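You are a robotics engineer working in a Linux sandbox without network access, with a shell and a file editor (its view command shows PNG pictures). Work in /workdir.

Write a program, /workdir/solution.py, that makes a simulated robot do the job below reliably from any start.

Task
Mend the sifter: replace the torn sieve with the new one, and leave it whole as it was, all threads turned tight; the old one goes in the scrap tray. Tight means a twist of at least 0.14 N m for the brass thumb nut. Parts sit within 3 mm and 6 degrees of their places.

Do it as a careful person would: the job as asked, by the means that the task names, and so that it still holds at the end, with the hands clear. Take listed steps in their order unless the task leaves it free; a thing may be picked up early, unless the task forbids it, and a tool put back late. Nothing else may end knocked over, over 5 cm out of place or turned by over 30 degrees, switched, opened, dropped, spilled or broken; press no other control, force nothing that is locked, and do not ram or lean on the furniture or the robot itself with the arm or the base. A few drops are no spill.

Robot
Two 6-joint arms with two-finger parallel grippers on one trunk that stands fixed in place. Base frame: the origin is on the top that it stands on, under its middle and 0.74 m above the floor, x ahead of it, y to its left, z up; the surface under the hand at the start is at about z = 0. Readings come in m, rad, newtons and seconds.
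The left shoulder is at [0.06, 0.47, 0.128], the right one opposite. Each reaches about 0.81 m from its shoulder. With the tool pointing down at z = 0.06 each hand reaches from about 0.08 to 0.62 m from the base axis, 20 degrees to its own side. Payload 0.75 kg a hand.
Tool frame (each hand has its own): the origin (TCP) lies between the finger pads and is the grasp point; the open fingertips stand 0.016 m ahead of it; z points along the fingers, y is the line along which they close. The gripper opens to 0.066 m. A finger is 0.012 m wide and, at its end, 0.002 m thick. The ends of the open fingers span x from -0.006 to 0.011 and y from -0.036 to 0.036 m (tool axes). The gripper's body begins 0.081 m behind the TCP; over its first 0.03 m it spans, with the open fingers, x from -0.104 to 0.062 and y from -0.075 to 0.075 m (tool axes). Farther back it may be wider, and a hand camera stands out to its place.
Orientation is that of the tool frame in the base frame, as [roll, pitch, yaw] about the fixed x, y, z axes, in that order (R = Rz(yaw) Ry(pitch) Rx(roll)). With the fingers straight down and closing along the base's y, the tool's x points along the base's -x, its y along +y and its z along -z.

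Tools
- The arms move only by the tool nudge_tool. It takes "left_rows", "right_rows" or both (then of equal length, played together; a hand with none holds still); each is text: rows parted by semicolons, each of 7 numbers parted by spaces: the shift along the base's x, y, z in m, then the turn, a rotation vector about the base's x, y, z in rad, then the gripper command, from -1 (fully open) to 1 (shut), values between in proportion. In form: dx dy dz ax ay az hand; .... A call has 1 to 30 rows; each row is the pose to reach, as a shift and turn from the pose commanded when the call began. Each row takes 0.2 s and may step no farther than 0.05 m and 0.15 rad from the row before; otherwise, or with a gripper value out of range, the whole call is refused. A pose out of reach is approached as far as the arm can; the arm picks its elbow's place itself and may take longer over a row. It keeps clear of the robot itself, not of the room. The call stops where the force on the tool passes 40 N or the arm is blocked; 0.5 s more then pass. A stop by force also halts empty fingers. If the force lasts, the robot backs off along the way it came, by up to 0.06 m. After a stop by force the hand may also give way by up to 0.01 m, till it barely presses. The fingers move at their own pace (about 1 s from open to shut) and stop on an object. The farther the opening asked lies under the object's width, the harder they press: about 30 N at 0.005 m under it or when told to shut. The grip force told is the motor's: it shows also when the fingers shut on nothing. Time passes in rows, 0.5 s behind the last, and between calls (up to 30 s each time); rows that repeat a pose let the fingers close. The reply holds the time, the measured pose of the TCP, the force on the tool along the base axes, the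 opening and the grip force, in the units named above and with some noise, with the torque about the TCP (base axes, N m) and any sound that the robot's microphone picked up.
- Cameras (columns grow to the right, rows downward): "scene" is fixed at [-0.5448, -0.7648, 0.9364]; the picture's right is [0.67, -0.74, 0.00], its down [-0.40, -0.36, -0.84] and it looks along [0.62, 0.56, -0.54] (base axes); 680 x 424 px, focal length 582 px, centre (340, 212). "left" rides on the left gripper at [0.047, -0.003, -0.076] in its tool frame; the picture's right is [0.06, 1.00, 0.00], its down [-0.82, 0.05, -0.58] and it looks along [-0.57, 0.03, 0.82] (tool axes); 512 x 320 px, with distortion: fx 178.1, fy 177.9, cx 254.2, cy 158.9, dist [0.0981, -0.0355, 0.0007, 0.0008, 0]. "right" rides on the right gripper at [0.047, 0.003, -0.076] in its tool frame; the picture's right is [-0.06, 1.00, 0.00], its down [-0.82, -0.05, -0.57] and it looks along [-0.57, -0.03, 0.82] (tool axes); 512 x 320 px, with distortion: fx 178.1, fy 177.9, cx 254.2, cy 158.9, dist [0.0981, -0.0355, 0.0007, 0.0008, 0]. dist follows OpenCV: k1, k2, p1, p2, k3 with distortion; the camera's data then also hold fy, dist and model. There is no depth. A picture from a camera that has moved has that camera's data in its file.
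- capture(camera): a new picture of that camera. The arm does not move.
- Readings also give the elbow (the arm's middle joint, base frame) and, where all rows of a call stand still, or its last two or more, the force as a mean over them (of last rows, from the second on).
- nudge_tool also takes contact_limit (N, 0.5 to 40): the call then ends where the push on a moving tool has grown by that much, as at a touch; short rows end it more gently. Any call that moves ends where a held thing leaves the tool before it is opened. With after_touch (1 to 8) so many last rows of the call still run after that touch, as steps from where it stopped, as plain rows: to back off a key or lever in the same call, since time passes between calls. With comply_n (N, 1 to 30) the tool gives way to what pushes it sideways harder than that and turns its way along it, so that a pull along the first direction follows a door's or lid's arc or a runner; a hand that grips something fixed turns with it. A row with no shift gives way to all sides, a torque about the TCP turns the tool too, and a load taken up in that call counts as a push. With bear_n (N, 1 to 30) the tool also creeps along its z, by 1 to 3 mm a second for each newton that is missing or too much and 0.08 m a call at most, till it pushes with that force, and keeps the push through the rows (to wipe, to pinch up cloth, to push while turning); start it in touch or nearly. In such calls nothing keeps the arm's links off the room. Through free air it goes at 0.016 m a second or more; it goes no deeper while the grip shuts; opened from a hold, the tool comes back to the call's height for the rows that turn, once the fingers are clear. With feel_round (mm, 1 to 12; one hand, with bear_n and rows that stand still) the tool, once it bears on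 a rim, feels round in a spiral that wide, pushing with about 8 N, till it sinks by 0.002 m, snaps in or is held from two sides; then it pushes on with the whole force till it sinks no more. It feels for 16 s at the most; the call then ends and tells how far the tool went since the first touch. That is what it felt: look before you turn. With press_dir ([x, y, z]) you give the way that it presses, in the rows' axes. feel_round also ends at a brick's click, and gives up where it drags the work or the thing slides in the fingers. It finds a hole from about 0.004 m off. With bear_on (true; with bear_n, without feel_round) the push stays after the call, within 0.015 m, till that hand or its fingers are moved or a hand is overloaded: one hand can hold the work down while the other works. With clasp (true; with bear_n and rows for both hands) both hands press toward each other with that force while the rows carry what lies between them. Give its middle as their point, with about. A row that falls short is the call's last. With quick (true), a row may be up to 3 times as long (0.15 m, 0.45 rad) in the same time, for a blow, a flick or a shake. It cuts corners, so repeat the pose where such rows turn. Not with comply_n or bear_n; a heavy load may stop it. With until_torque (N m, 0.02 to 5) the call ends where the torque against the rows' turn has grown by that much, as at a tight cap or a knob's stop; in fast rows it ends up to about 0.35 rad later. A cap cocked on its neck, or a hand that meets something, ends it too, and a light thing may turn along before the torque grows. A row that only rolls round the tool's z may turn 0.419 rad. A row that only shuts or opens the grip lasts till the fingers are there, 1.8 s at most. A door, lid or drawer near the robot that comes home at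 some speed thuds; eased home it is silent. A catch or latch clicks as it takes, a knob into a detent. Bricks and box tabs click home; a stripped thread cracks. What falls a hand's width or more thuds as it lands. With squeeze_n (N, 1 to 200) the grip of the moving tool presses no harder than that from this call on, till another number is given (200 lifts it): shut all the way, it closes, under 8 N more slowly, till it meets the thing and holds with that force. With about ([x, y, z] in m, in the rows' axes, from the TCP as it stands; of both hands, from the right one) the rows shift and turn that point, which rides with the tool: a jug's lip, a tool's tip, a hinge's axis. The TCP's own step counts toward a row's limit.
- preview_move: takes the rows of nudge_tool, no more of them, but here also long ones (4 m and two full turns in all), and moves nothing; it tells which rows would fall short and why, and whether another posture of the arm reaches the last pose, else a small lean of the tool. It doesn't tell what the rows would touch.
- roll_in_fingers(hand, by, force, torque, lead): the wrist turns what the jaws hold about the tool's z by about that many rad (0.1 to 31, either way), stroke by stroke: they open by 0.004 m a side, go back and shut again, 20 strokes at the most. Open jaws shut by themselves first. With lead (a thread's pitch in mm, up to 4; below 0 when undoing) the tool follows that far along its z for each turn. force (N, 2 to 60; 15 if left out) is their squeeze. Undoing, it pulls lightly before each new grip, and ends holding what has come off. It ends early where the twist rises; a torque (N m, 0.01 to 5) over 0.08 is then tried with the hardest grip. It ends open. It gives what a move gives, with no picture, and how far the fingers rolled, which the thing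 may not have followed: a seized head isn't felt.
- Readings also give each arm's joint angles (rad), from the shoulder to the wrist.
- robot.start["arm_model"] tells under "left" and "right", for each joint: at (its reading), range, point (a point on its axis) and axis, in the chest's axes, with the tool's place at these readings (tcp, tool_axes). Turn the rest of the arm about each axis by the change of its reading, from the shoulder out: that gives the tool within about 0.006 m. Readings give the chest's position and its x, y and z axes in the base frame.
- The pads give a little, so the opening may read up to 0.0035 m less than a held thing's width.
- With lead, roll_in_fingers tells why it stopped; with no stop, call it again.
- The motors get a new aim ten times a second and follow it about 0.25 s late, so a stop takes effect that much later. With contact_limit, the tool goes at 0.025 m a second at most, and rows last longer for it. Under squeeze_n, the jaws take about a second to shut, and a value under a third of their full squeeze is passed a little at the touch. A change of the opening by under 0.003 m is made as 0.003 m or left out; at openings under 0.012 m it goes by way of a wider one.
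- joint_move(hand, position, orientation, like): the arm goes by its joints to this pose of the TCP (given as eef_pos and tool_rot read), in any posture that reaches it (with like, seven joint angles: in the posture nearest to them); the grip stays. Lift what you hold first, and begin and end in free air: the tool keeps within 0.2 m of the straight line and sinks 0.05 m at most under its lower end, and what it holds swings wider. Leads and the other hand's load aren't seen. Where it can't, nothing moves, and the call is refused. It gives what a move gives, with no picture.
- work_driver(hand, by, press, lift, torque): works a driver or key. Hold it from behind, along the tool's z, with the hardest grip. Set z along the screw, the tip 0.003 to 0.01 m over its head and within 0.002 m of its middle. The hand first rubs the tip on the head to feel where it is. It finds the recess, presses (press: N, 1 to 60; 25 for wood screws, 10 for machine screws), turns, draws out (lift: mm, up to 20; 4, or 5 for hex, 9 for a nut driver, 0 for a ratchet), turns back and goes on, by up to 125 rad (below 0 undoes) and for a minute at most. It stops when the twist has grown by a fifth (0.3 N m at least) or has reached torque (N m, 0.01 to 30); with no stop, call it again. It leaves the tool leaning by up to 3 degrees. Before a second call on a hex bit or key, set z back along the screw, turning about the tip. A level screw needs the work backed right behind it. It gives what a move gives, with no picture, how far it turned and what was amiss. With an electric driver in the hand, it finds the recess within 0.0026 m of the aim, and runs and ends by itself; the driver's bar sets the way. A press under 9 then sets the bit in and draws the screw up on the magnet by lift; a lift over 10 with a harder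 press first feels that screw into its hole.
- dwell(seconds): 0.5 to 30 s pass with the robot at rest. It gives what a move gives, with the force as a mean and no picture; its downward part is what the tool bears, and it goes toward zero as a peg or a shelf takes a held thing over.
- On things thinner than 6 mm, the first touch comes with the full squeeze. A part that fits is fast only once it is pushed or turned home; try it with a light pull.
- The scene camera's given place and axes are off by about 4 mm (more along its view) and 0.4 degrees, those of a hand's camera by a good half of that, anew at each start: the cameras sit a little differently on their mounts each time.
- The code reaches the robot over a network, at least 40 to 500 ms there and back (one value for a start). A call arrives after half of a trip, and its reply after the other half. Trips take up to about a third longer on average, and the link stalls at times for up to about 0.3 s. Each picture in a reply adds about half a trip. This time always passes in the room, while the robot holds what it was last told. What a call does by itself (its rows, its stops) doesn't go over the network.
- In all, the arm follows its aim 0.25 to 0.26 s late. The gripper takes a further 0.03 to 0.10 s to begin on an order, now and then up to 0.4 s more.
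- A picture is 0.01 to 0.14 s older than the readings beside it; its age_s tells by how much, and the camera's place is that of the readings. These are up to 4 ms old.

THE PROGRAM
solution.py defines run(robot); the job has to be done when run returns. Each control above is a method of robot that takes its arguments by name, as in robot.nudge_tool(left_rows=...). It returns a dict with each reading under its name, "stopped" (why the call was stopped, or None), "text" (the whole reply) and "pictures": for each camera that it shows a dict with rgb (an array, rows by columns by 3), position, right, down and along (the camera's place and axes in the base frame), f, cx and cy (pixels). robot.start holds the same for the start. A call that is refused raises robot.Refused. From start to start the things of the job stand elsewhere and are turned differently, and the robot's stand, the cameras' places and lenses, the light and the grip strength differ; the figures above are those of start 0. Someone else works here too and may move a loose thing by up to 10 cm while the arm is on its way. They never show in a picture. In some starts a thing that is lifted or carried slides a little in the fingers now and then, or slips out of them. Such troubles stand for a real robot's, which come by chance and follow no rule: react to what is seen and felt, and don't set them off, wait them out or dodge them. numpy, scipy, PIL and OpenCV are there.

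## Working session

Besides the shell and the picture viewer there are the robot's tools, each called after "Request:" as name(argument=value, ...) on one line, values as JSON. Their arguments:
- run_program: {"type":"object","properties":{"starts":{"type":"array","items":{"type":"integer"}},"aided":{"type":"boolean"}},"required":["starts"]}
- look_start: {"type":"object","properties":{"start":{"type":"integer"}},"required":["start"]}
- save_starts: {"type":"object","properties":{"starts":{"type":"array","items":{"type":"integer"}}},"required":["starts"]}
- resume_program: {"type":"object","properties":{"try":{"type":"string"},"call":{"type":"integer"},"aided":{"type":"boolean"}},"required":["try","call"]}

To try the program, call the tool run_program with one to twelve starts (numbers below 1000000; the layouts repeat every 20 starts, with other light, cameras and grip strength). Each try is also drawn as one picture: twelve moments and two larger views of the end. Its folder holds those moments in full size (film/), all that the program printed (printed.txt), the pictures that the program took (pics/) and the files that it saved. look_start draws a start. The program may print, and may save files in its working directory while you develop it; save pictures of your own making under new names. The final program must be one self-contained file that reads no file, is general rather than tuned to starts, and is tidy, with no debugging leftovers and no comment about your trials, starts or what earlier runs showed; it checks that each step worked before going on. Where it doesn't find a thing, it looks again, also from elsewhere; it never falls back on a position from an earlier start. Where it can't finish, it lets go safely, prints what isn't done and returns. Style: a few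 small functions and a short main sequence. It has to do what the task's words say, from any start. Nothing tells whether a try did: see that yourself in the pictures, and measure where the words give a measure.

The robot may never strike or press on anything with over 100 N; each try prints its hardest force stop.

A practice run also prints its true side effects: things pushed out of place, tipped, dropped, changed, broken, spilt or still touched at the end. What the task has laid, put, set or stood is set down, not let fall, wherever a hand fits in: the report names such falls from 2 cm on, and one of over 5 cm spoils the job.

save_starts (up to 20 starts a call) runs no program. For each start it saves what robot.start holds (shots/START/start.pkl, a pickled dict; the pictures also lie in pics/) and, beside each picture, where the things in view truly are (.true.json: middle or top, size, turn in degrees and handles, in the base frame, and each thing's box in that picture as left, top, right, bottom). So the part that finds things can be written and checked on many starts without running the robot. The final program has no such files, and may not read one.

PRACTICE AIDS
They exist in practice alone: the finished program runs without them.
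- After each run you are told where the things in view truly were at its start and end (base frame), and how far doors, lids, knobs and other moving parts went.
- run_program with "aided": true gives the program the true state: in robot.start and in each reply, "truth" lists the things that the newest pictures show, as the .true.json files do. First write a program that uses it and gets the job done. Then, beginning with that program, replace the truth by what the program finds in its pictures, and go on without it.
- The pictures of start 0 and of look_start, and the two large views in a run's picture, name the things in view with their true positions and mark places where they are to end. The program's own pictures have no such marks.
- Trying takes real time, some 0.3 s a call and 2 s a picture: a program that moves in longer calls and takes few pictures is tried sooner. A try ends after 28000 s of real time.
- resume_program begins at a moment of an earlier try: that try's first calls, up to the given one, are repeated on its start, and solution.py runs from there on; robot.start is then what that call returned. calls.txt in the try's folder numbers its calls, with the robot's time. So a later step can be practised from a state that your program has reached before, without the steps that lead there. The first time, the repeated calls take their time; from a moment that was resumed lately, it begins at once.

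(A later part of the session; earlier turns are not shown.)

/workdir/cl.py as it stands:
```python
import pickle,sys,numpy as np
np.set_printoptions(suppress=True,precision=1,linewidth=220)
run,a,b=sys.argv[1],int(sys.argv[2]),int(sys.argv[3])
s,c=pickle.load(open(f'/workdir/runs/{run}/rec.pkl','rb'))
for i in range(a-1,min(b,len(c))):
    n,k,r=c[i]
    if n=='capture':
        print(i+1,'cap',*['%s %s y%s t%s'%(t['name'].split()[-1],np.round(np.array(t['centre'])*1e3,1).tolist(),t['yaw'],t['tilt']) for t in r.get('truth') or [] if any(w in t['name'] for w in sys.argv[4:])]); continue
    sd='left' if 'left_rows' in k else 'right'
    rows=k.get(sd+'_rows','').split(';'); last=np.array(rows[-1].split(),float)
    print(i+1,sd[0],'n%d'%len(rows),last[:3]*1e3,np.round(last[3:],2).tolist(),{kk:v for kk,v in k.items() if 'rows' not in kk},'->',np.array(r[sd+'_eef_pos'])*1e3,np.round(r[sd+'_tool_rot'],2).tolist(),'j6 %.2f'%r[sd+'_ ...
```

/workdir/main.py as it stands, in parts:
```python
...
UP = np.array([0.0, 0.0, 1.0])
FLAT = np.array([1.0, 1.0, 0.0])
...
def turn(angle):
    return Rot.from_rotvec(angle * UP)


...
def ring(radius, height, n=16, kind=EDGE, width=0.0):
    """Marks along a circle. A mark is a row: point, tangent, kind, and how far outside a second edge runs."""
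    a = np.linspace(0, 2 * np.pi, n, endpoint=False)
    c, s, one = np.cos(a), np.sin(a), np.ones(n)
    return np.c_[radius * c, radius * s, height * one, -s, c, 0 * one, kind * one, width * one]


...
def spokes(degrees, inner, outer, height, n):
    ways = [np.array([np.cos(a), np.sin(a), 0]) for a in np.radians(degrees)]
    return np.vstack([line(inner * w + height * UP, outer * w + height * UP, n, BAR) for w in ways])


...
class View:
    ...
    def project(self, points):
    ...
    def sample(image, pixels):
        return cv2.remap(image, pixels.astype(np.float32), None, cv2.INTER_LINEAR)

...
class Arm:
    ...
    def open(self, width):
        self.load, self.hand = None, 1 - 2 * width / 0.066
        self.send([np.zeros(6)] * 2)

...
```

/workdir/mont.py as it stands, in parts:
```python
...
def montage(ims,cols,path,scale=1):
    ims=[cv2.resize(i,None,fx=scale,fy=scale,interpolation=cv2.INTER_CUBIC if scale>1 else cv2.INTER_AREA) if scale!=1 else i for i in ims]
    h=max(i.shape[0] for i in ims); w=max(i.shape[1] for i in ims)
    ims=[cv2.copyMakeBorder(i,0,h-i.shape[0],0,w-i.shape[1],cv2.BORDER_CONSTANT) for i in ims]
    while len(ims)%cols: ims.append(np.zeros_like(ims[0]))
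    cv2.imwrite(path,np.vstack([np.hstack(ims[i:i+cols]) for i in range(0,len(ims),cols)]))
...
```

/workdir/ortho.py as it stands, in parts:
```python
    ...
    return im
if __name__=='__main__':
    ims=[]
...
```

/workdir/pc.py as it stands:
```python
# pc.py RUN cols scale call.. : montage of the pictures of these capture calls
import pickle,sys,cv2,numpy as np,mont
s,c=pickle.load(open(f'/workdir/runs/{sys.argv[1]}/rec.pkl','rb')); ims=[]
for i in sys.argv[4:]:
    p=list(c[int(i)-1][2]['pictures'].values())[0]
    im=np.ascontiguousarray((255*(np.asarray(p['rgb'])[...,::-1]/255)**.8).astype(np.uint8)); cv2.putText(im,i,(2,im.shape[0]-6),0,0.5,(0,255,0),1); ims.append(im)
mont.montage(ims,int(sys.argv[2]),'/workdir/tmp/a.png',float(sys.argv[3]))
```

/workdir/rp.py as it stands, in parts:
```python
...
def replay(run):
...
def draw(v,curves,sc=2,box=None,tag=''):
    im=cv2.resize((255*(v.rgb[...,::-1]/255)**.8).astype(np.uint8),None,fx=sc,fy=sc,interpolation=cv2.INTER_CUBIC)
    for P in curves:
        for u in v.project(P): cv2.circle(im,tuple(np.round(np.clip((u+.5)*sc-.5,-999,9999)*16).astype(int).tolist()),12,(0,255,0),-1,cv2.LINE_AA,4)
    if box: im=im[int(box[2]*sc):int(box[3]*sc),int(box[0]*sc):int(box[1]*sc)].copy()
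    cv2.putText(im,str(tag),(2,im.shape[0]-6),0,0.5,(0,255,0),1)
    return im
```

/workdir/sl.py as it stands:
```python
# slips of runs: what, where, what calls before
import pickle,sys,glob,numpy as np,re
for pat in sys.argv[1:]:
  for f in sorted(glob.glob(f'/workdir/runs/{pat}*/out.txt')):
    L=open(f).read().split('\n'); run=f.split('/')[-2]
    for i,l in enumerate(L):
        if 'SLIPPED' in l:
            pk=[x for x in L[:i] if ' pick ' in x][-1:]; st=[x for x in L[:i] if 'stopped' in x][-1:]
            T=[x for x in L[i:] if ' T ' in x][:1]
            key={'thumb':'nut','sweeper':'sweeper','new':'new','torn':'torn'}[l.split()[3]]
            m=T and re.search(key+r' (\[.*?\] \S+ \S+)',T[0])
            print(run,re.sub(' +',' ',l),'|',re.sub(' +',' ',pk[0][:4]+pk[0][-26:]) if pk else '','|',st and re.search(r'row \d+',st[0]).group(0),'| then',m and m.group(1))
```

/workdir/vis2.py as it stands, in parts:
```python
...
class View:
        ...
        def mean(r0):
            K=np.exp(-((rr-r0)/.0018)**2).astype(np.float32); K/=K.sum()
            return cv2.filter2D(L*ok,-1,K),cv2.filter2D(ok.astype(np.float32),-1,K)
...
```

```bash
cd /workdir && python3 cl.py 020_start22 103 114 nut | cut -c1-200; python3 cl.py 020_start19 168 177 sweeper | cut -c1-200; python3 cl.py 017_start5 223 230 "new sieve" | cut -c1-200;  python3 cl.py 017_start6 186 192 "torn" | cut -c1-200; grep -h SOUND runs/017*/out.txt runs/020*/out.txt | head; python3 - <<'E'
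import pickle
s,c=pickle.load(open('/workdir/runs/020_start22/rec.pkl','rb')); print(c[108][2]['text'])
E
```

```text
103 l n2 [2.9 0.  0. ] [0.0, -0.01, -0.0, -0.52] {} -> [313.8  33.3 150.7] [3.12, 0.01, 1.57] j6 -0.52 w50.3 [0.0, 0.9, 0.5] 
104 l n2 [0. 0. 0.] [0.0, 0.0, 0.0, 1.0] {'squeeze_n': 20} -> [314.2  32.8 150.3] [3.12, 0.02, 1.57] j6 -0.52 w25.5 [1.3, -1.1, 2.8] 
105 cap nut [315.0, 40.0, 138.0] y-22.0 t0
106 l n4 [ 2.7  0.3 14.2] [-0.01, 0.01, 0.01, 1.0] {'contact_limit': 14} -> [314.8  33.4 161.6] [3.13, 0.02, 1.58] j6 -0.52 w25.5 [-1.7, 4.3, -1.6] 
107 l n4 [-0.3 -0.1 33.5] [0.0, -0.0, -0.01, 1.0] {} -> [315.   33.5 198.3] [3.13, 0.02, 1.58] j6 -0.52 w25.5 [-3.2, 5.7, -2.1] 
108 cap nut [316.0, 41.0, 186.0] y-22.0 t0
109 l n12 [-256.5  207.3    1.3] [0.07, -0.0, -0.01, 1.0] {} -> [214.9 119.  199.1] [3.12, -0.0, 1.56] j6 -0.41 w0.0 [0.3, 0.8, -0.9] stopped in row 5 (left hand): the held thing left the tool; 
110 l n2 [0. 0. 0.] [0.0, 0.0, 0.0, -0.52] {} -> [214.3 119.3 199.2] [3.12, -0.0, 1.57] j6 -0.41 w50.0 [0.0, 1.7, -2.2] 
111 l n4 [ 0.2 -0.6 31.7] [-0.0, -0.0, 0.0, -0.52] {} -> [214.7 118.6 228.5] [3.12, -0.0, 1.57] j6 -0.41 w50.0 [0.3, 2.1, -2.6] 
112 l n2 [-0.2  8.2  1.8] [-0.02, 0.0, 0.0, -0.52] {} -> [215.3 122.2 229.8] [3.12, 0.02, 1.57] j6 -0.42 w50.0 [1.3, -3.9, 3.0] 
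113 cap nut [323.0, 87.0, 75.0] y101.0 t0
114 l n5 [ -0.9 107.6  30.2] [0.01, 0.01, 0.0, -0.52] {} -> [215.  229.5 265.3] [3.13, 0.02, 1.57] j6 -0.58 w50.0 [1.0, -1.7, 1.3] 
168 r n2 [ 1.5  0.4 -0.1] [0.0, -0.01, 0.0, -0.52] {} -> [267.9 -19.8 132.8] [3.08, 0.04, -1.62] j6 -0.43 w50.2 [-2.6, -4.6, -0.5] 
169 r n2 [0. 0. 0.] [0.0, 0.0, 0.0, 1.0] {'squeeze_n': 20} -> [267.9 -19.6 132.9] [3.07, 0.04, -1.61] j6 -0.43 w27.0 [-3.0, -4.6, -0.4] 
170 cap sweeper [266.0, -8.0, 104.0] y-90.0 t0
171 r n9 [-3.5  0.8 36.6] [-0.01, -0.0, -0.0, 1.0] {'contact_limit': 14} -> [268.4 -19.5 168.8] [3.08, 0.03, -1.62] j6 -0.41 w27.0 [-2.1, -5.4, -2.7] 
172 r n6 [-1.9  0.7 68.8] [0.0, 0.0, 0.0, 1.0] {} -> [270.1 -15.8 239.7] [3.08, 0.04, -1.62] j6 -0.39 w5.7 [-0.5, 0.1, 0.2] stopped in row 6 (right hand): the held thing left the tool;
173 r n2 [0. 0. 0.] [0.0, 0.0, 0.0, -0.52] {} -> [270.6 -14.4 237.7] [3.08, 0.04, -1.62] j6 -0.39 w49.7 [2.6, 5.2, 3.2] 
174 r n4 [ 0.1  1.2 26.7] [-0.01, 0.0, -0.0, -0.52] {} -> [271.5 -15.5 268.8] [3.08, 0.03, -1.62] j6 -0.37 w49.7 [-1.4, -3.9, -0.8] 
175 r n3 [ -3.6 -42.3 -33.2] [-0.04, -0.0, 0.05, -0.52] {} -> [266.8 -54.2 229.6] [3.07, -0.01, -1.57] j6 -0.47 w49.7 [1.8, 6.1, 2.4] 
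176 cap sweeper [271.0, 2.0, 126.0] y-56.0 t88
177 r n3 [ -1.1  35.7 -11.9] [-0.02, 0.01, 0.0, -0.52] {} -> [266.4 -23.3 222.9] [3.07, -0.02, -1.57] j6 -0.44 w49.7 [-2.7, -6.7, -3.0] 
223 l n2 [ 4.9 -4.   2.5] [-0.01, -0.01, -0.0, -0.52] {} -> [288.3 226.   37.1] [-3.06, 0.22, 1.59] j6 -1.07 w50.0 [-2.7, 0.9, 0.6] 
224 l n2 [0. 0. 0.] [0.0, 0.0, 0.0, 1.0] {'squeeze_n': 20} -> [288.6 225.   37. ] [-3.06, 0.22, 1.58] j6 -1.08 w27.0 [-0.9, 1.2, -0.3] 
225 cap sieve [289.0, 226.0, 20.0] y2.0 t0
226 l n13 [ -2.3   2.7 185. ] [-0.01, -0.02, 0.01, 1.0] {} -> [288.1 228.1 125.8] [-3.07, 0.22, 1.59] j6 -0.97 w6.8 [-0.2, -0.1, -1.7] stopped in row 7 (left hand): the held thing left the tool; 
227 l n2 [0. 0. 0.] [0.0, 0.0, 0.0, -0.52] {} -> [288.2 227.7 126. ] [-3.07, 0.22, 1.59] j6 -0.97 w50.5 [0.4, -0.8, -0.5] 
228 l n4 [ 0.8 -0.2 34.8] [-0.01, -0.01, 0.0, -0.52] {} -> [288.7 228.7 154.1] [-3.07, 0.22, 1.59] j6 -0.95 w50.5 [-0.1, 0.5, -2.1] 
229 l n4 [ 0.3 24.1 69.9] [0.2, 0.02, -0.02, -0.52] {} -> [289.4 251.1 229.5] [-3.06, 0.02, 1.57] j6 -0.85 w50.5 [-1.5, 2.0, -1.4] 
230 cap sieve [288.0, 230.0, 20.0] y6.0 t0
186 r n2 [0. 0. 0.] [0.0, 0.0, 0.0, 1.0] {'squeeze_n': 20} -> [261.8  -2.1 103.7] [3.13, 0.09, -1.58] j6 -0.43 w27.2 [-1.7, -0.8, -0.9] 
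187 cap sieve [266.0, -10.0, 84.0] y-90.0 t0
188 r n17 [-0.1 -0.  65.9] [-0.02, 0.01, 0.01, 1.0] {'contact_limit': 14} -> [261.    0.7 146.1] [3.12, 0.08, -1.57] j6 -0.43 w5.3 [1.0, 2.3, 4.6] stopped in row 12 (right hand): the held thing left t
189 r n2 [0. 0. 0.] [0.0, 0.0, 0.0, -0.52] {} -> [262.2   1.1 145.7] [3.12, 0.08, -1.58] j6 -0.43 w50.3 [2.0, 4.1, 0.7] 
190 r n4 [ 0.4  0.9 26.8] [-0.01, 0.0, 0.0, -0.52] {} -> [261.5  -0.6 173.1] [3.12, 0.07, -1.57] j6 -0.43 w50.3 [-1.7, -5.0, -1.3] 
191 r n2 [-0.9  0.4 26.9] [-0.03, -0.01, -0.0, -0.52] {} -> [263.6   0.7 202. ] [3.13, 0.04, -1.58] j6 -0.41 w50.3 [-2.5, -6.1, -3.4] 
192 r n11 [   3.  -281.    30.1] [0.01, -0.0, 0.01, -0.52] {} -> [ 266.9 -276.2  236.4] [3.13, 0.06, -1.57] j6 -0.85 w50.3 [2.3, 2.4, 0.7] 
clock: 175.7
left_eef_pos: [0.2149, 0.119, 0.1991]
left_tool_rot: [3.123, -0.002, 1.565]
left_wrist_force: [0.3, 0.8, -0.9]
left_wrist_torque: [-0.03, 0.01, -0.04]
left_width: 0.0
left_finger_force: 0.1
left_joint angles: [1.164, 0.08, 0.0, 1.569, -0.017, 1.487, -0.412]
left_elbow: [0.093, 0.3931, 0.4219]
right_eef_pos: [0.1978, -0.3034, 0.3085]
right_tool_rot: [3.128, 0.004, 3.138]
right_wrist_force: [-0.4, -1.0, -0.7]
right_wrist_torque: [-0.01, 0.01, -0.01]
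right_width: 0.05
right_finger_force: 0.0
right_joint angles: [0.873, -0.442, 0.0, 1.73, 0.007, 1.84, 0.878]
right_elbow: [0.012, -0.5271, 0.425]
left joints allow a turn about the tool's z of: [2.618, -3.316]
chest position: [-0.0002, 0.0002, 0.128]
chest axes: [[1.0, 0.0, 0.0], [0.0, 1.0, 0.0], [0.0, 0.0, 1.0]]
stopped in row 5 (left hand): the held thing left the tool; the commanded pose is now the measured one
```

```bash
cd /workdir
python3 - <<'E'
import pickle
s,c=pickle.load(open('/workdir/runs/020_start19/rec.pkl','rb'))
for t in c[175][2]['truth']:
    if 'sweeper' in t['name'] or 'nut' in t['name']: print(t)
E
grep -h -o "sweeper \[[^]]*\] [-0-9.]* [0-9]*" runs/016_start{1,5,13}/out.txt | awk '$NF>5' | uniq -c | head -20
python3 - <<'E'
import pickle,cv2,numpy as np,mont
s,c=pickle.load(open('/workdir/runs/020_start19/rec.pkl','rb')); ims=[]
for i in range(175,len(c)):
    if c[i][0]!='capture': continue
    t=[t for t in c[i][2]['truth'] if 'sweeper' in t['name']]
    if not t or 'box' not in t[0]: continue
    b=np.array(t[0]['box']); m=(b[:2]+b[2:])//2; h=max(int((b[2:]-b[:2]).max()*.6),20)
    im=np.pad(np.asarray(list(c[i][2]['pictures'].values())[0]['rgb'])[...,::-1],((200,200),(200,200),(0,0)))[m[1]+200-h:m[1]+200+h,m[0]+200-h:m[0]+200+h]
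    im=cv2.resize((255*(im/255)**.8).astype(np.uint8),(380,380),interpolation=cv2.INTER_CUBIC); cv2.putText(im,str(i+1),(2,370),0,.5,(0,255,0)); ims.append(im)
mont.montage(ims[:12],4,'tmp/a.png')
E
```

```text
{'name': 'yellow sweeper', 'centre': [0.271, 0.002, 0.126], 'size': [0.12, 0.102, 0.068], 'yaw': -56.0, 'tilt': 88, 'foot_top_z': [0.052, 0.201]}
{'name': 'brass thumb nut', 'centre': [0.055, -0.229, 0.007], 'size': [0.028, 0.028, 0.014], 'yaw': 20.0, 'tilt': 0, 'foot_top_z': [0.0, 0.014]}
      1 sweeper [75, -319, 85] -80.0 39
      1 sweeper [74, -321, 52] -54.0 65
      1 sweeper [74, -320, 52] -55.0 65
      1 sweeper [73, -322, 51] -61.0 62
      6 sweeper [72, -322, 51] -61.0 62
      1 sweeper [72, -322, 51] -61.0 61
      4 sweeper [72, -322, 50] -61.0 61
      2 sweeper [72, -322, 50] -62.0 61
      4 sweeper [72, -321, 50] -62.0 61
      2 sweeper [72, -321, 50] -62.0 60
      1 sweeper [71, -321, 50] -62.0 60
      3 sweeper [71, -321, 50] -63.0 60
      1 sweeper [308, -8, 176] -94.0 6
      1 sweeper [308, -8, 138] -91.0 9
      1 sweeper [312, -6, 131] -105.0 64
      1 sweeper [308, -3, 122] -107.0 68
      1 sweeper [312, -15, 189] -106.0 70
      1 sweeper [309, -19, 152] -107.0 70
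      1 sweeper [306, -3, 134] -98.0 60
      1 sweeper [305, -3, 120] -102.0 64Traceback (most recent call last):
  File "<stdin>", line 10, in <module>
  File "/workdir/mont.py", line 4, in montage
    h=max(i.shape[0] for i in ims); w=max(i.shape[1] for i in ims)
ValueError: max() iterable argument is empty
```

View /workdir/tmp/a.png

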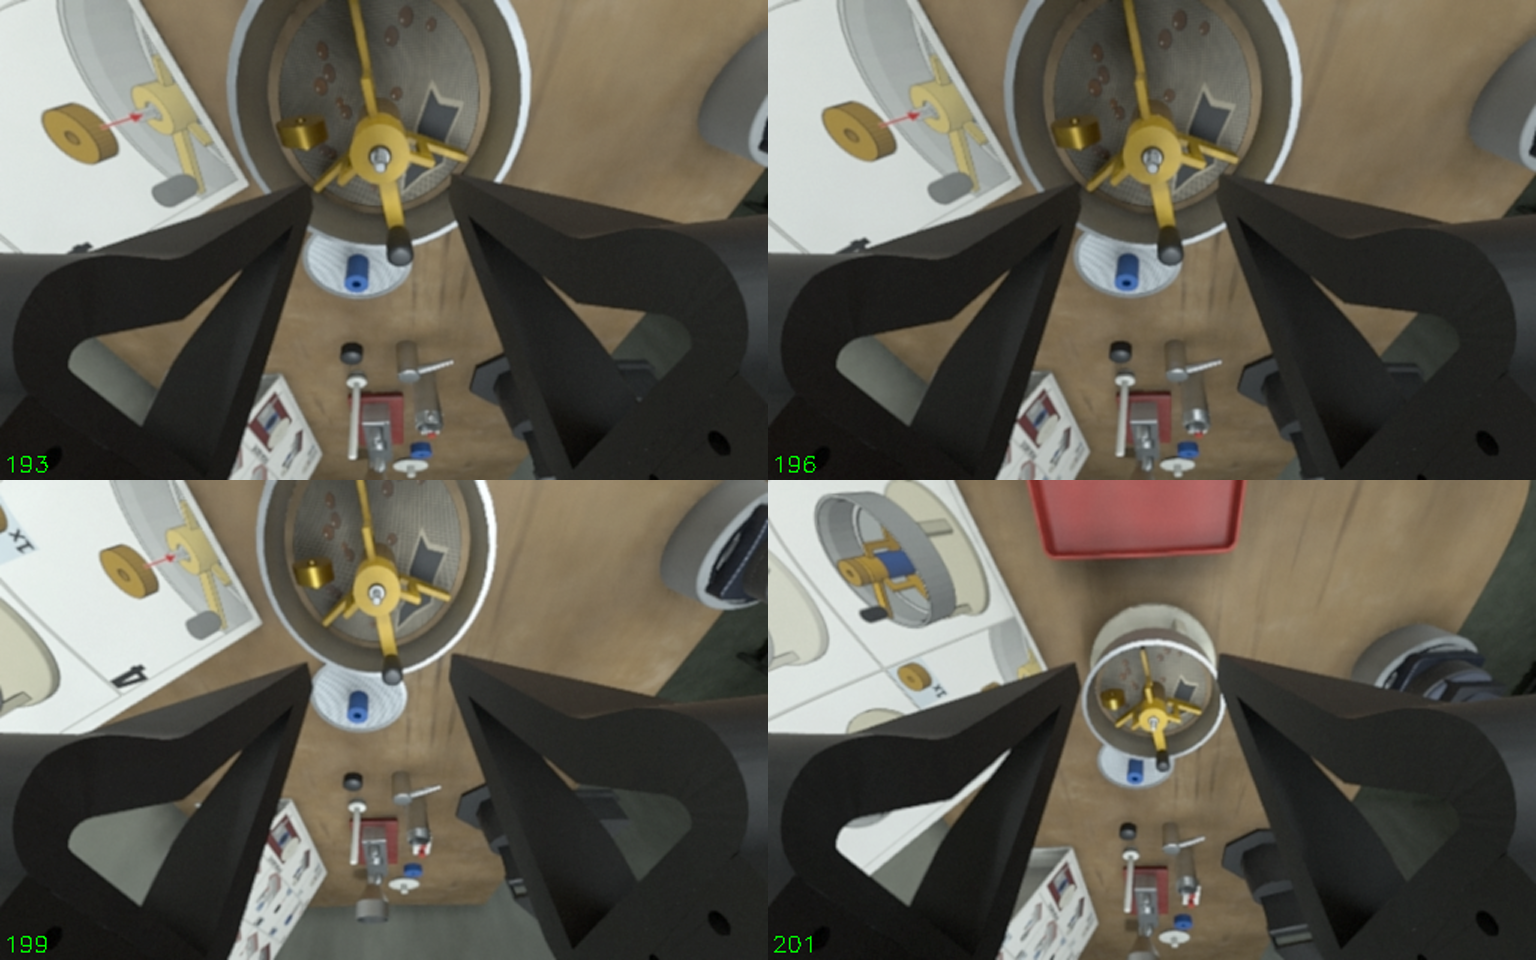

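```bash
cd /workdir && cat > t18.py <<'E'
import sys,cv2,numpy as np,mont,rp
run,word,a=sys.argv[1],sys.argv[2],int(sys.argv[3]); R=float(sys.argv[4])
V,view=rp.replay(run); ims=[]
for i in sorted(V):
    t=[t for t in V[i]['truth'] or [] if word in t['name']]
    if i<a or not t: continue
    v=view(i); c=np.array(t[0]['centre']); m=v.project(c).round().astype(int)
    if not (0<m[0]<512 and 0<m[1]<320) or v.clear[m[1],m[0]]<1: continue
    h=int(178*R/((c-v.place)@v.axes[:,2]))
    im=np.pad(np.asarray(V[i]['pic']['rgb'])[...,::-1],((400,400),(400,400),(0,0)))[m[1]+400-h:m[1]+400+h,m[0]+400-h:m[0]+400+h]
    im=cv2.resize((255*(im/255)**.8).astype(np.uint8),(380,380),interpolation=cv2.INTER_CUBIC); cv2.putText(im,str(i),(2,370),0,.5,(0,255,0)); ims.append(im)
mont.montage(ims[:int(sys.argv[5]) if len(sys.argv)>5 else 8],4,'tmp/a.png')
E
(python3 t18.py 020_start19 sweeper 175 .085 8 && cp tmp/a.png tmp/b.png; python3 t18.py 020_start22 nut 110 .04 8 && cp tmp/a.png tmp/c.png) 2>&1 | tail -3; python3 -c "
import cv2,numpy as np
cv2.imwrite('/workdir/tmp/a.png',np.vstack([cv2.imread('/workdir/tmp/b.png'),cv2.imread('/workdir/tmp/c.png')[:380]]))"
```

```text
(no output)
```

View /workdir/tmp/a.png

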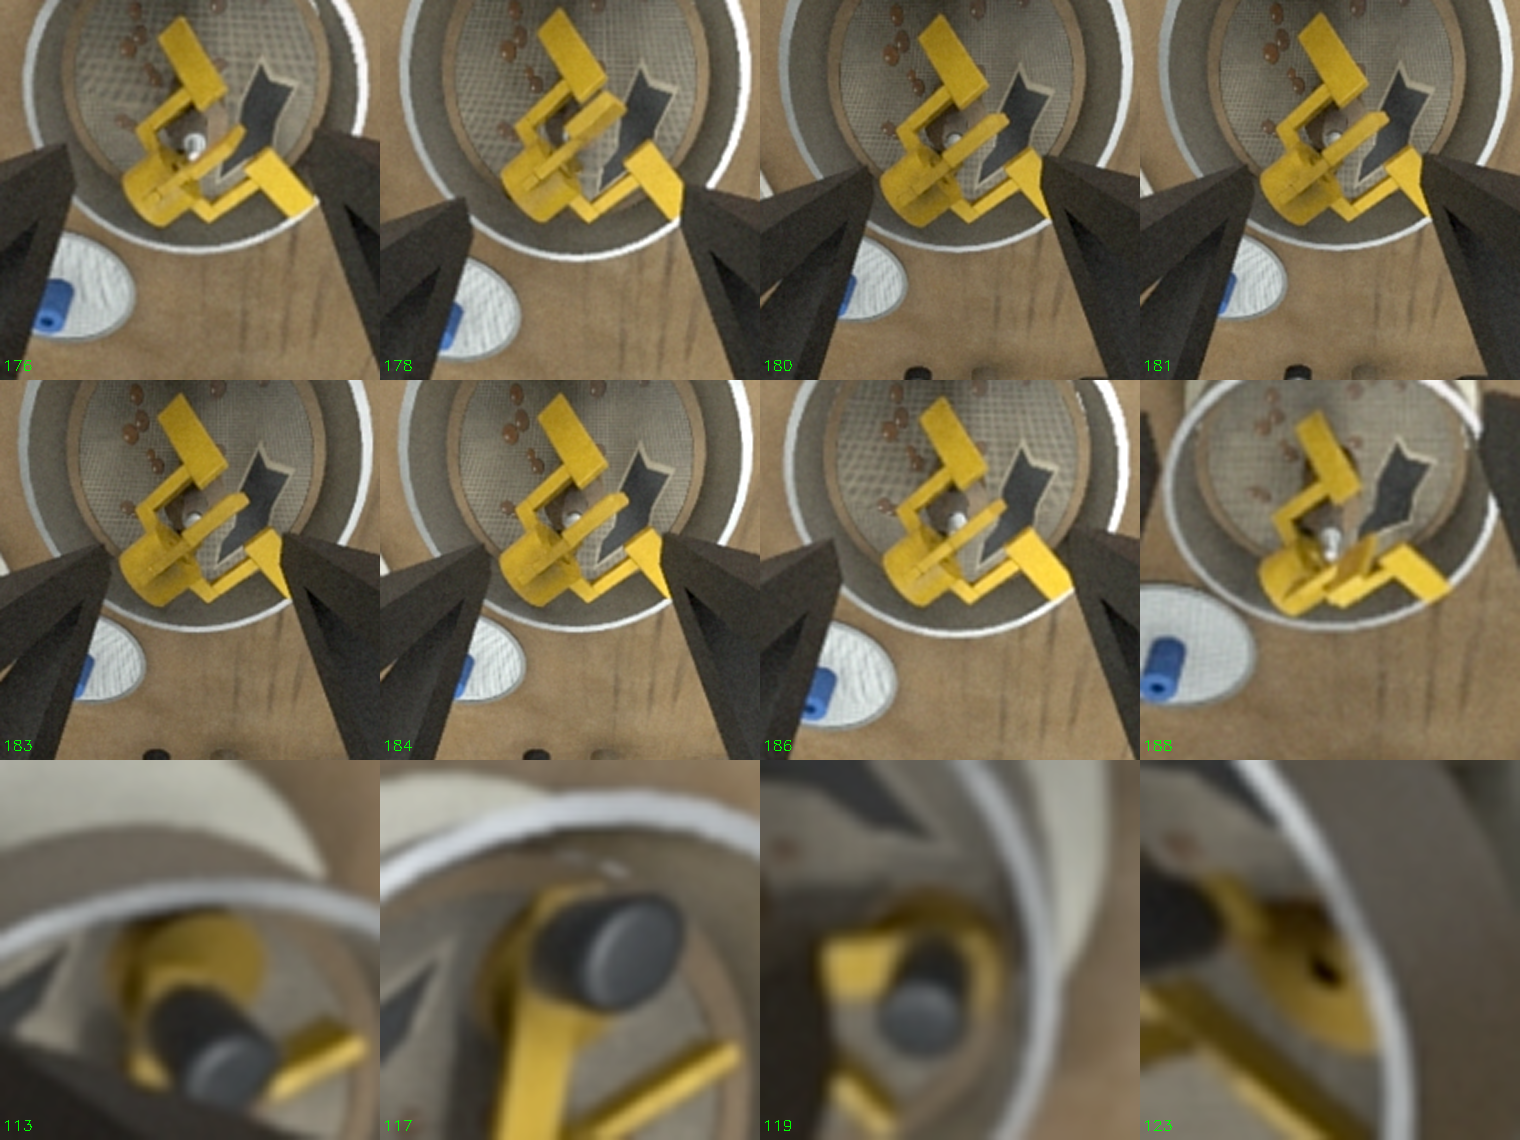

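```bash
cd /workdir && cat > ly.py <<'E'
import numpy as np,cv2,time
from main import *
def rod(a,b,n): return np.linspace(a,b,n)
def drum(r,heights,n=8): return np.vstack([ring(r,h,n)[:,:3] for h in heights])
def arm_pts(a):
    path=np.array([[0.019,-0.016],[0.026,-0.016],[0.026,-0.024],[0.026,-0.032]]+[[r,h] for r in (0.022,0.034,0.046,0.058) for h in (-0.042,-0.052)])
    return np.c_[path[:,:1]*[np.cos(a),np.sin(a)],path[:,1]]
SW=np.vstack([drum(0.0125,(-0.001,-0.019)),spokes([90],0.02,0.055,-0.009,6)[:,:3]]+[arm_pts(a) for a in np.radians([30,150,270])])
NUT=drum(0.013,(-0.001,-0.013),12)
def seek(views,solid,tone,around,half,top=0.17,floor=0.0,n=3000,seed=0):
    rng=np.random.default_rng(seed)
    gaps=[cv2.distanceTransform(((v.tone[tone]<0)|(v.clear<1)).astype(np.uint8),cv2.DIST_L2,3) for v in views]
    def match(points,blur):
        total=0
        for v,g in zip(views,gaps):
            image=np.where(v.clear>0,np.exp(-g/blur),0.5).astype(np.float32)
            total=total+cv2.remap(image,v.project(points).astype(np.float32),None,cv2.INTER_LINEAR,borderValue=0.3).mean(1)
        return total/len(views)
    pts=around*FLAT+rng.uniform([-half,-half,floor],[half,half,floor+top],(30000,1,3))
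    mid=solid.mean(0); body=solid-mid
    pos=pts[np.argsort(-match(pts,3))[:n//10].repeat(10),0]; rot=Rot.random(n,random_state=rng).as_matrix()
    for k,size in enumerate(np.geomspace(1,0.03,60)):
        blur=1+8*size
        if k%6==0:
            score=match(pos[:,None]+body@rot.transpose(0,2,1),blur); keep=np.argsort(-score)[:max(len(pos)*2//3,200)]
            if k>20: keep=np.tile(keep[:len(keep)//2],2)
            pos,rot,score=pos[keep],rot[keep],score[keep]; b=blur
        m=len(pos); s=size*rng.uniform(0.2,1,(m,1))
        p=pos+rng.normal(0,0.01,(m,3))*s
        r=rot@Rot.from_rotvec(rng.normal(0,0.5,(m,3))*s).as_matrix()
        third=rng.random(m)<0.1
        r[third]=r[third]@turn(rng.choice([-1,1])*2*np.pi/3).as_matrix()
        new=match(p[:,None]+body@r.transpose(0,2,1),b); up=new>score
        pos[up],rot[up],score[up]=p[up],r[up],new[up]
    i=score.argmax(); R=Rot.from_matrix(rot[i])
    return score[i],pos[i]-R.apply(mid),R
if __name__=='__main__':
    import rp,sys,mont
    ims=[]
    for run,idx,solid,tone,w in (('020_start19',(176,180,188),SW,'yellow','sweeper'),('017_start14',(146,150,158),SW,'yellow','sweeper')):
        V,view=rp.replay(run); print([i for i in V if i>idx[0]][:14])
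        idx=[min(V,key=lambda j:abs(j-i)) for i in idx]
        vs=[view(i) for i in idx]; t=[t for t in V[idx[0]]['truth'] if w in t['name']][0]
        for seed in range(3):
            t0=time.time(); s,p,R=seek(vs,solid,tone,np.array(t['centre']),0.1,seed=seed)
            print(run,'%.2f'%s,p*1e3,R.as_rotvec(degrees=True),'tilt %.0f'%np.degrees(np.arccos(R.apply(UP)[2])),(p+R.apply([0,.002,-.02]))*1e3,t['centre'],t['tilt'],'%.1fs'%(time.time()-t0))
        for v in vs:
            m=v.project(p+R.apply([0,0,-.025])); ims.append(cv2.resize(rp.draw(v,[p+R.apply(solid)],4,(max(m[0]-65,0),m[0]+65,max(m[1]-65,0),m[1]+65)),(500,500)))
    mont.montage(ims,3,'tmp/a.png')
E
python3 ly.py
```

```text
[178, 180, 181, 183, 184, 186, 188, 190, 192, 194, 196, 198, 200, 202]
020_start19 0.93 [ 293.7   16.   110.6] [-84.1  57.  -22.3] tilt 101 [ 278.1    3.5  112.5] [0.271, 0.002, 0.126] 88 0.6s
020_start19 0.94 [ 292.7   11.5  118.7] [-79.5  55.3 -24.1] tilt 96 [276.7  -0.7 118.9] [0.271, 0.002, 0.126] 88 0.6s
020_start19 0.92 [ 292.4   16.6  109.7] [  81.    33.8  138.3] tilt 64 [ 274.8   10.8  101.9] [0.271, 0.002, 0.126] 88 0.6s
[148, 150, 151, 153, 154, 156, 158, 160, 162, 164, 166, 168, 170, 172]
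017_start14 0.97 [338.3 -44.8 133.3] [-46.9  26.7 -10.1] tilt 54 [328.9 -56.7 120. ] [0.326, -0.055, 0.126] 50 0.4s
017_start14 0.92 [340.8 -34.6 115.5] [-54.3  32.7  -8.2] tilt 63 [330.1 -47.9 104.9] [0.326, -0.055, 0.126] 50 0.4s
017_start14 0.94 [337.3 -52.4 143.3] [-40.5  28.6  -9.5] tilt 50 [327.5 -62.5 129. ] [0.326, -0.055, 0.126] 50 0.4s
```

View /workdir/tmp/a.png

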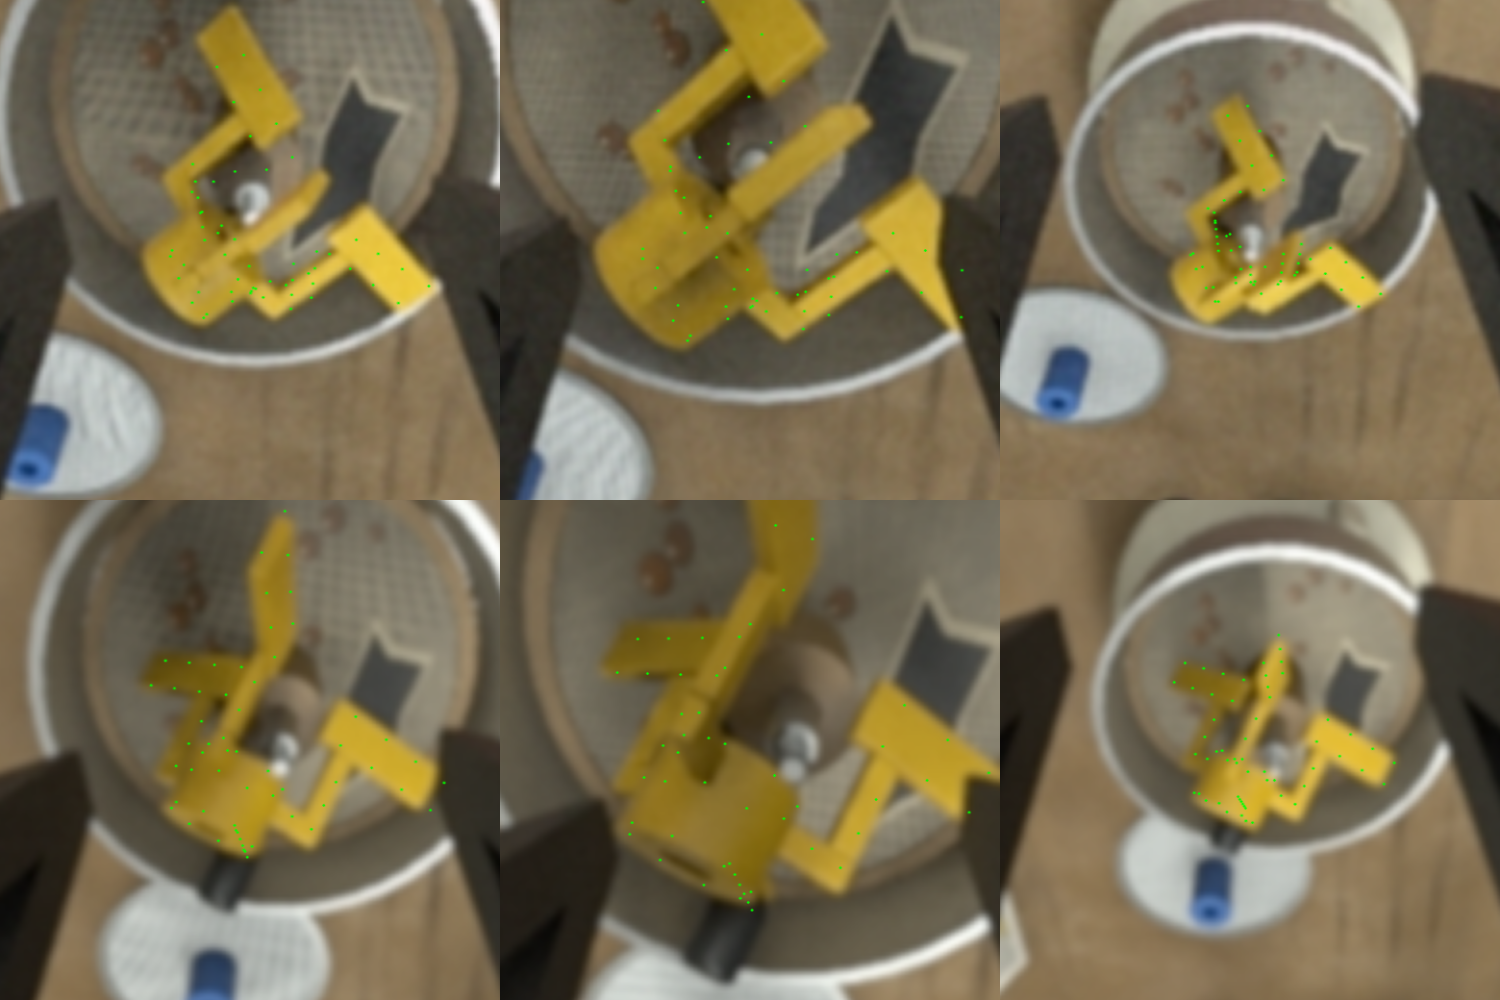

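```bash
cd /workdir && cat > ly.py <<'E'
import numpy as np,cv2,time
from main import *
def block(degrees, radii, heights, thick):
    grid = np.meshgrid(np.linspace(*radii, 2 + int(np.ptp(radii) / 0.012)), [-thick / 2, thick / 2], heights)
    return turn(np.radians(degrees)).apply(np.stack(grid, -1).reshape(-1, 3))
def barrel(r,*heights,n=12): return np.vstack([ring(r,h,n)[:,:3] for h in heights])
def sweeper(p=(.027,.005,-.016,.005,.02,.06,-.04,.003,-.009,.005,.009,.06)):
    r,w,h,t,b0,b1,bt,bw,ch,ct,cw,c1=p
    out=[barrel(.014,0,-.02),block(90,(.012,c1),(ch-ct/2,ch+ct/2),cw)]
    for a in (30,150,270):
        out+=[block(a,(.012,r+w/2),(h-t/2,h+t/2),w),block(a,(r-w/2,r+w/2),(h,bt),w),block(a,(b0,b1),(bt,-.054),bw)]
    return out
SW=sweeper(); NUT=[barrel(.014,0,-.014,n=16)]
def overlap(views,pieces,pos,rot):
    pts=pos+rot.apply(np.vstack(pieces)); cuts=np.cumsum([len(p) for p in pieces])[:-1]; total=area=0
    for v in views:
        sil=np.zeros(v.clear.shape,np.uint8)
        for px in np.split((v.project(pts)*8).astype(np.int32),cuts):
            cv2.fillConvexPoly(sil,cv2.convexHull(px),1,shift=3)
        n=cv2.countNonZero(sil); total+=n*cv2.mean(v.y,sil)[0]; area+=n
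    return total,total/(area+1)
def seek(views,pieces,around,half,top=0.17,floor=0.0,seed=0):
    rng=np.random.default_rng(seed)
    for v in views: v.y=v.tone['yellow']*v.clear
    pts=around*FLAT+rng.uniform([-half,-half,floor],[half,half,floor+top],(30000,1,3))
    mid=np.vstack(pieces).mean(0); body=[p-mid for p in pieces]
    blur=3
    good=sum(v.sample(cv2.GaussianBlur(v.y,(0,0),10),v.project(pts))[:,0] for v in views)
    P=[(pts[i,0],Rot.random(random_state=rng)) for i in np.argsort(-good)[:100].repeat(10)]
    P=[(overlap(views,body,*p)[0],*p) for p in P]
    for keep,steps,size in ((100,20,1),(30,60,.6),(8,150,.3),(2,300,.1)):
        P=sorted(P,key=lambda p:-p[0])[:keep]
        for i in range(keep):
            for k in range(steps):
                s,p,r=P[i]; z=size*rng.uniform(.2,1)
                p=p+rng.normal(0,.008*z,3); r=r*Rot.from_rotvec(rng.normal(0,.4*z,3))
                if k%20==10: p,r=P[i][1],P[i][2]*turn(rng.choice([-1,1])*2*np.pi/3)
                n=overlap(views,body,p,r)[0]
                if n>s: P[i]=n,p,r
    s,p,r=max(P,key=lambda p:p[0])
    return overlap(views,body,p,r),p-r.apply(mid),r
def show(v,pieces,p,R,h=65):
    m=v.project(p+R.apply(np.vstack(pieces).mean(0))); im=rp.draw(v,[],4)
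    for q in pieces: cv2.polylines(im,[cv2.convexHull(((v.project(p+R.apply(q))+.5)*4).astype(np.int32))],True,(0,255,0),1,cv2.LINE_AA)
    x,y=np.clip(m*4-4*h,0,None).astype(int); return cv2.resize(im[y:y+8*h,x:x+8*h],(500,500))
import rp,sys,mont
if __name__=='__main__':
    ims=[]
    for run,idx,solid,w in (('020_start19',(176,180,188),SW,'sweeper'),('017_start14',(146,150,158),SW,'sweeper')):
        V,view=rp.replay(run)
        vs=[view(i) for i in idx]; t=[t for t in V[idx[0]]['truth'] if w in t['name']][0]
        for seed in range(4):
            t0=time.time(); s,p,R=seek(vs,solid,np.array(t['centre']),0.1,seed=seed)
            print(run,'%.0f %.2f'%s,p*1e3,R.as_rotvec(degrees=True),'tilt %.0f'%np.degrees(np.arccos(R.apply(UP)[2])),(p+R.apply([0,.002,-.02]))*1e3,t['centre'],t['tilt'],'%.1fs'%(time.time()-t0))
        ims+=[show(v,solid,p,R) for v in vs]
    mont.montage(ims,3,'tmp/a.png')
E
python3 ly.py
```

```text
020_start19 6184 0.86 [ 292.1    5.6  124.8] [-74.3  55.7 -26.5] tilt 92 [275.5  -5.7 123.5] [0.271, 0.002, 0.126] 88 3.2s
020_start19 4855 0.74 [ 291.7   12.   114.4] [  48.4   44.2  124.6] tilt 52 [ 276.2    5.3  103.5] [0.271, 0.002, 0.126] 88 3.2s
020_start19 6023 0.86 [ 292.     6.1  123.9] [-72.8  54.2 -27.4] tilt 90 [275.4  -5.1 121.9] [0.271, 0.002, 0.126] 88 3.1s
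020_start19 6284 0.86 [ 291.7    3.9  126.9] [-71.2  54.1 -28. ] tilt 88 [275.   -7.  124.4] [0.271, 0.002, 0.126] 88 2.9s
017_start14 6474 0.84 [339.6 -46.2 127.4] [-43.4  28.1 -11.5] tilt 52 [329.7 -56.9 113.6] [0.326, -0.055, 0.126] 50 2.9s
017_start14 5757 0.81 [340.3 -45.1 121. ] [-40.5  30.8 -10. ] tilt 51 [329.8 -55.  107. ] [0.326, -0.055, 0.126] 50 3.0s
017_start14 6875 0.86 [338.3 -46.4 131.8] [-44.   26.4 -11.2] tilt 51 [328.9 -57.5 117.9] [0.326, -0.055, 0.126] 50 2.8s
017_start14 4916 0.76 [339.8 -40.7 113.8] [-42.5  29.3  -9.9] tilt 52 [329.7 -51.3  99.9] [0.326, -0.055, 0.126] 50 2.9s
```

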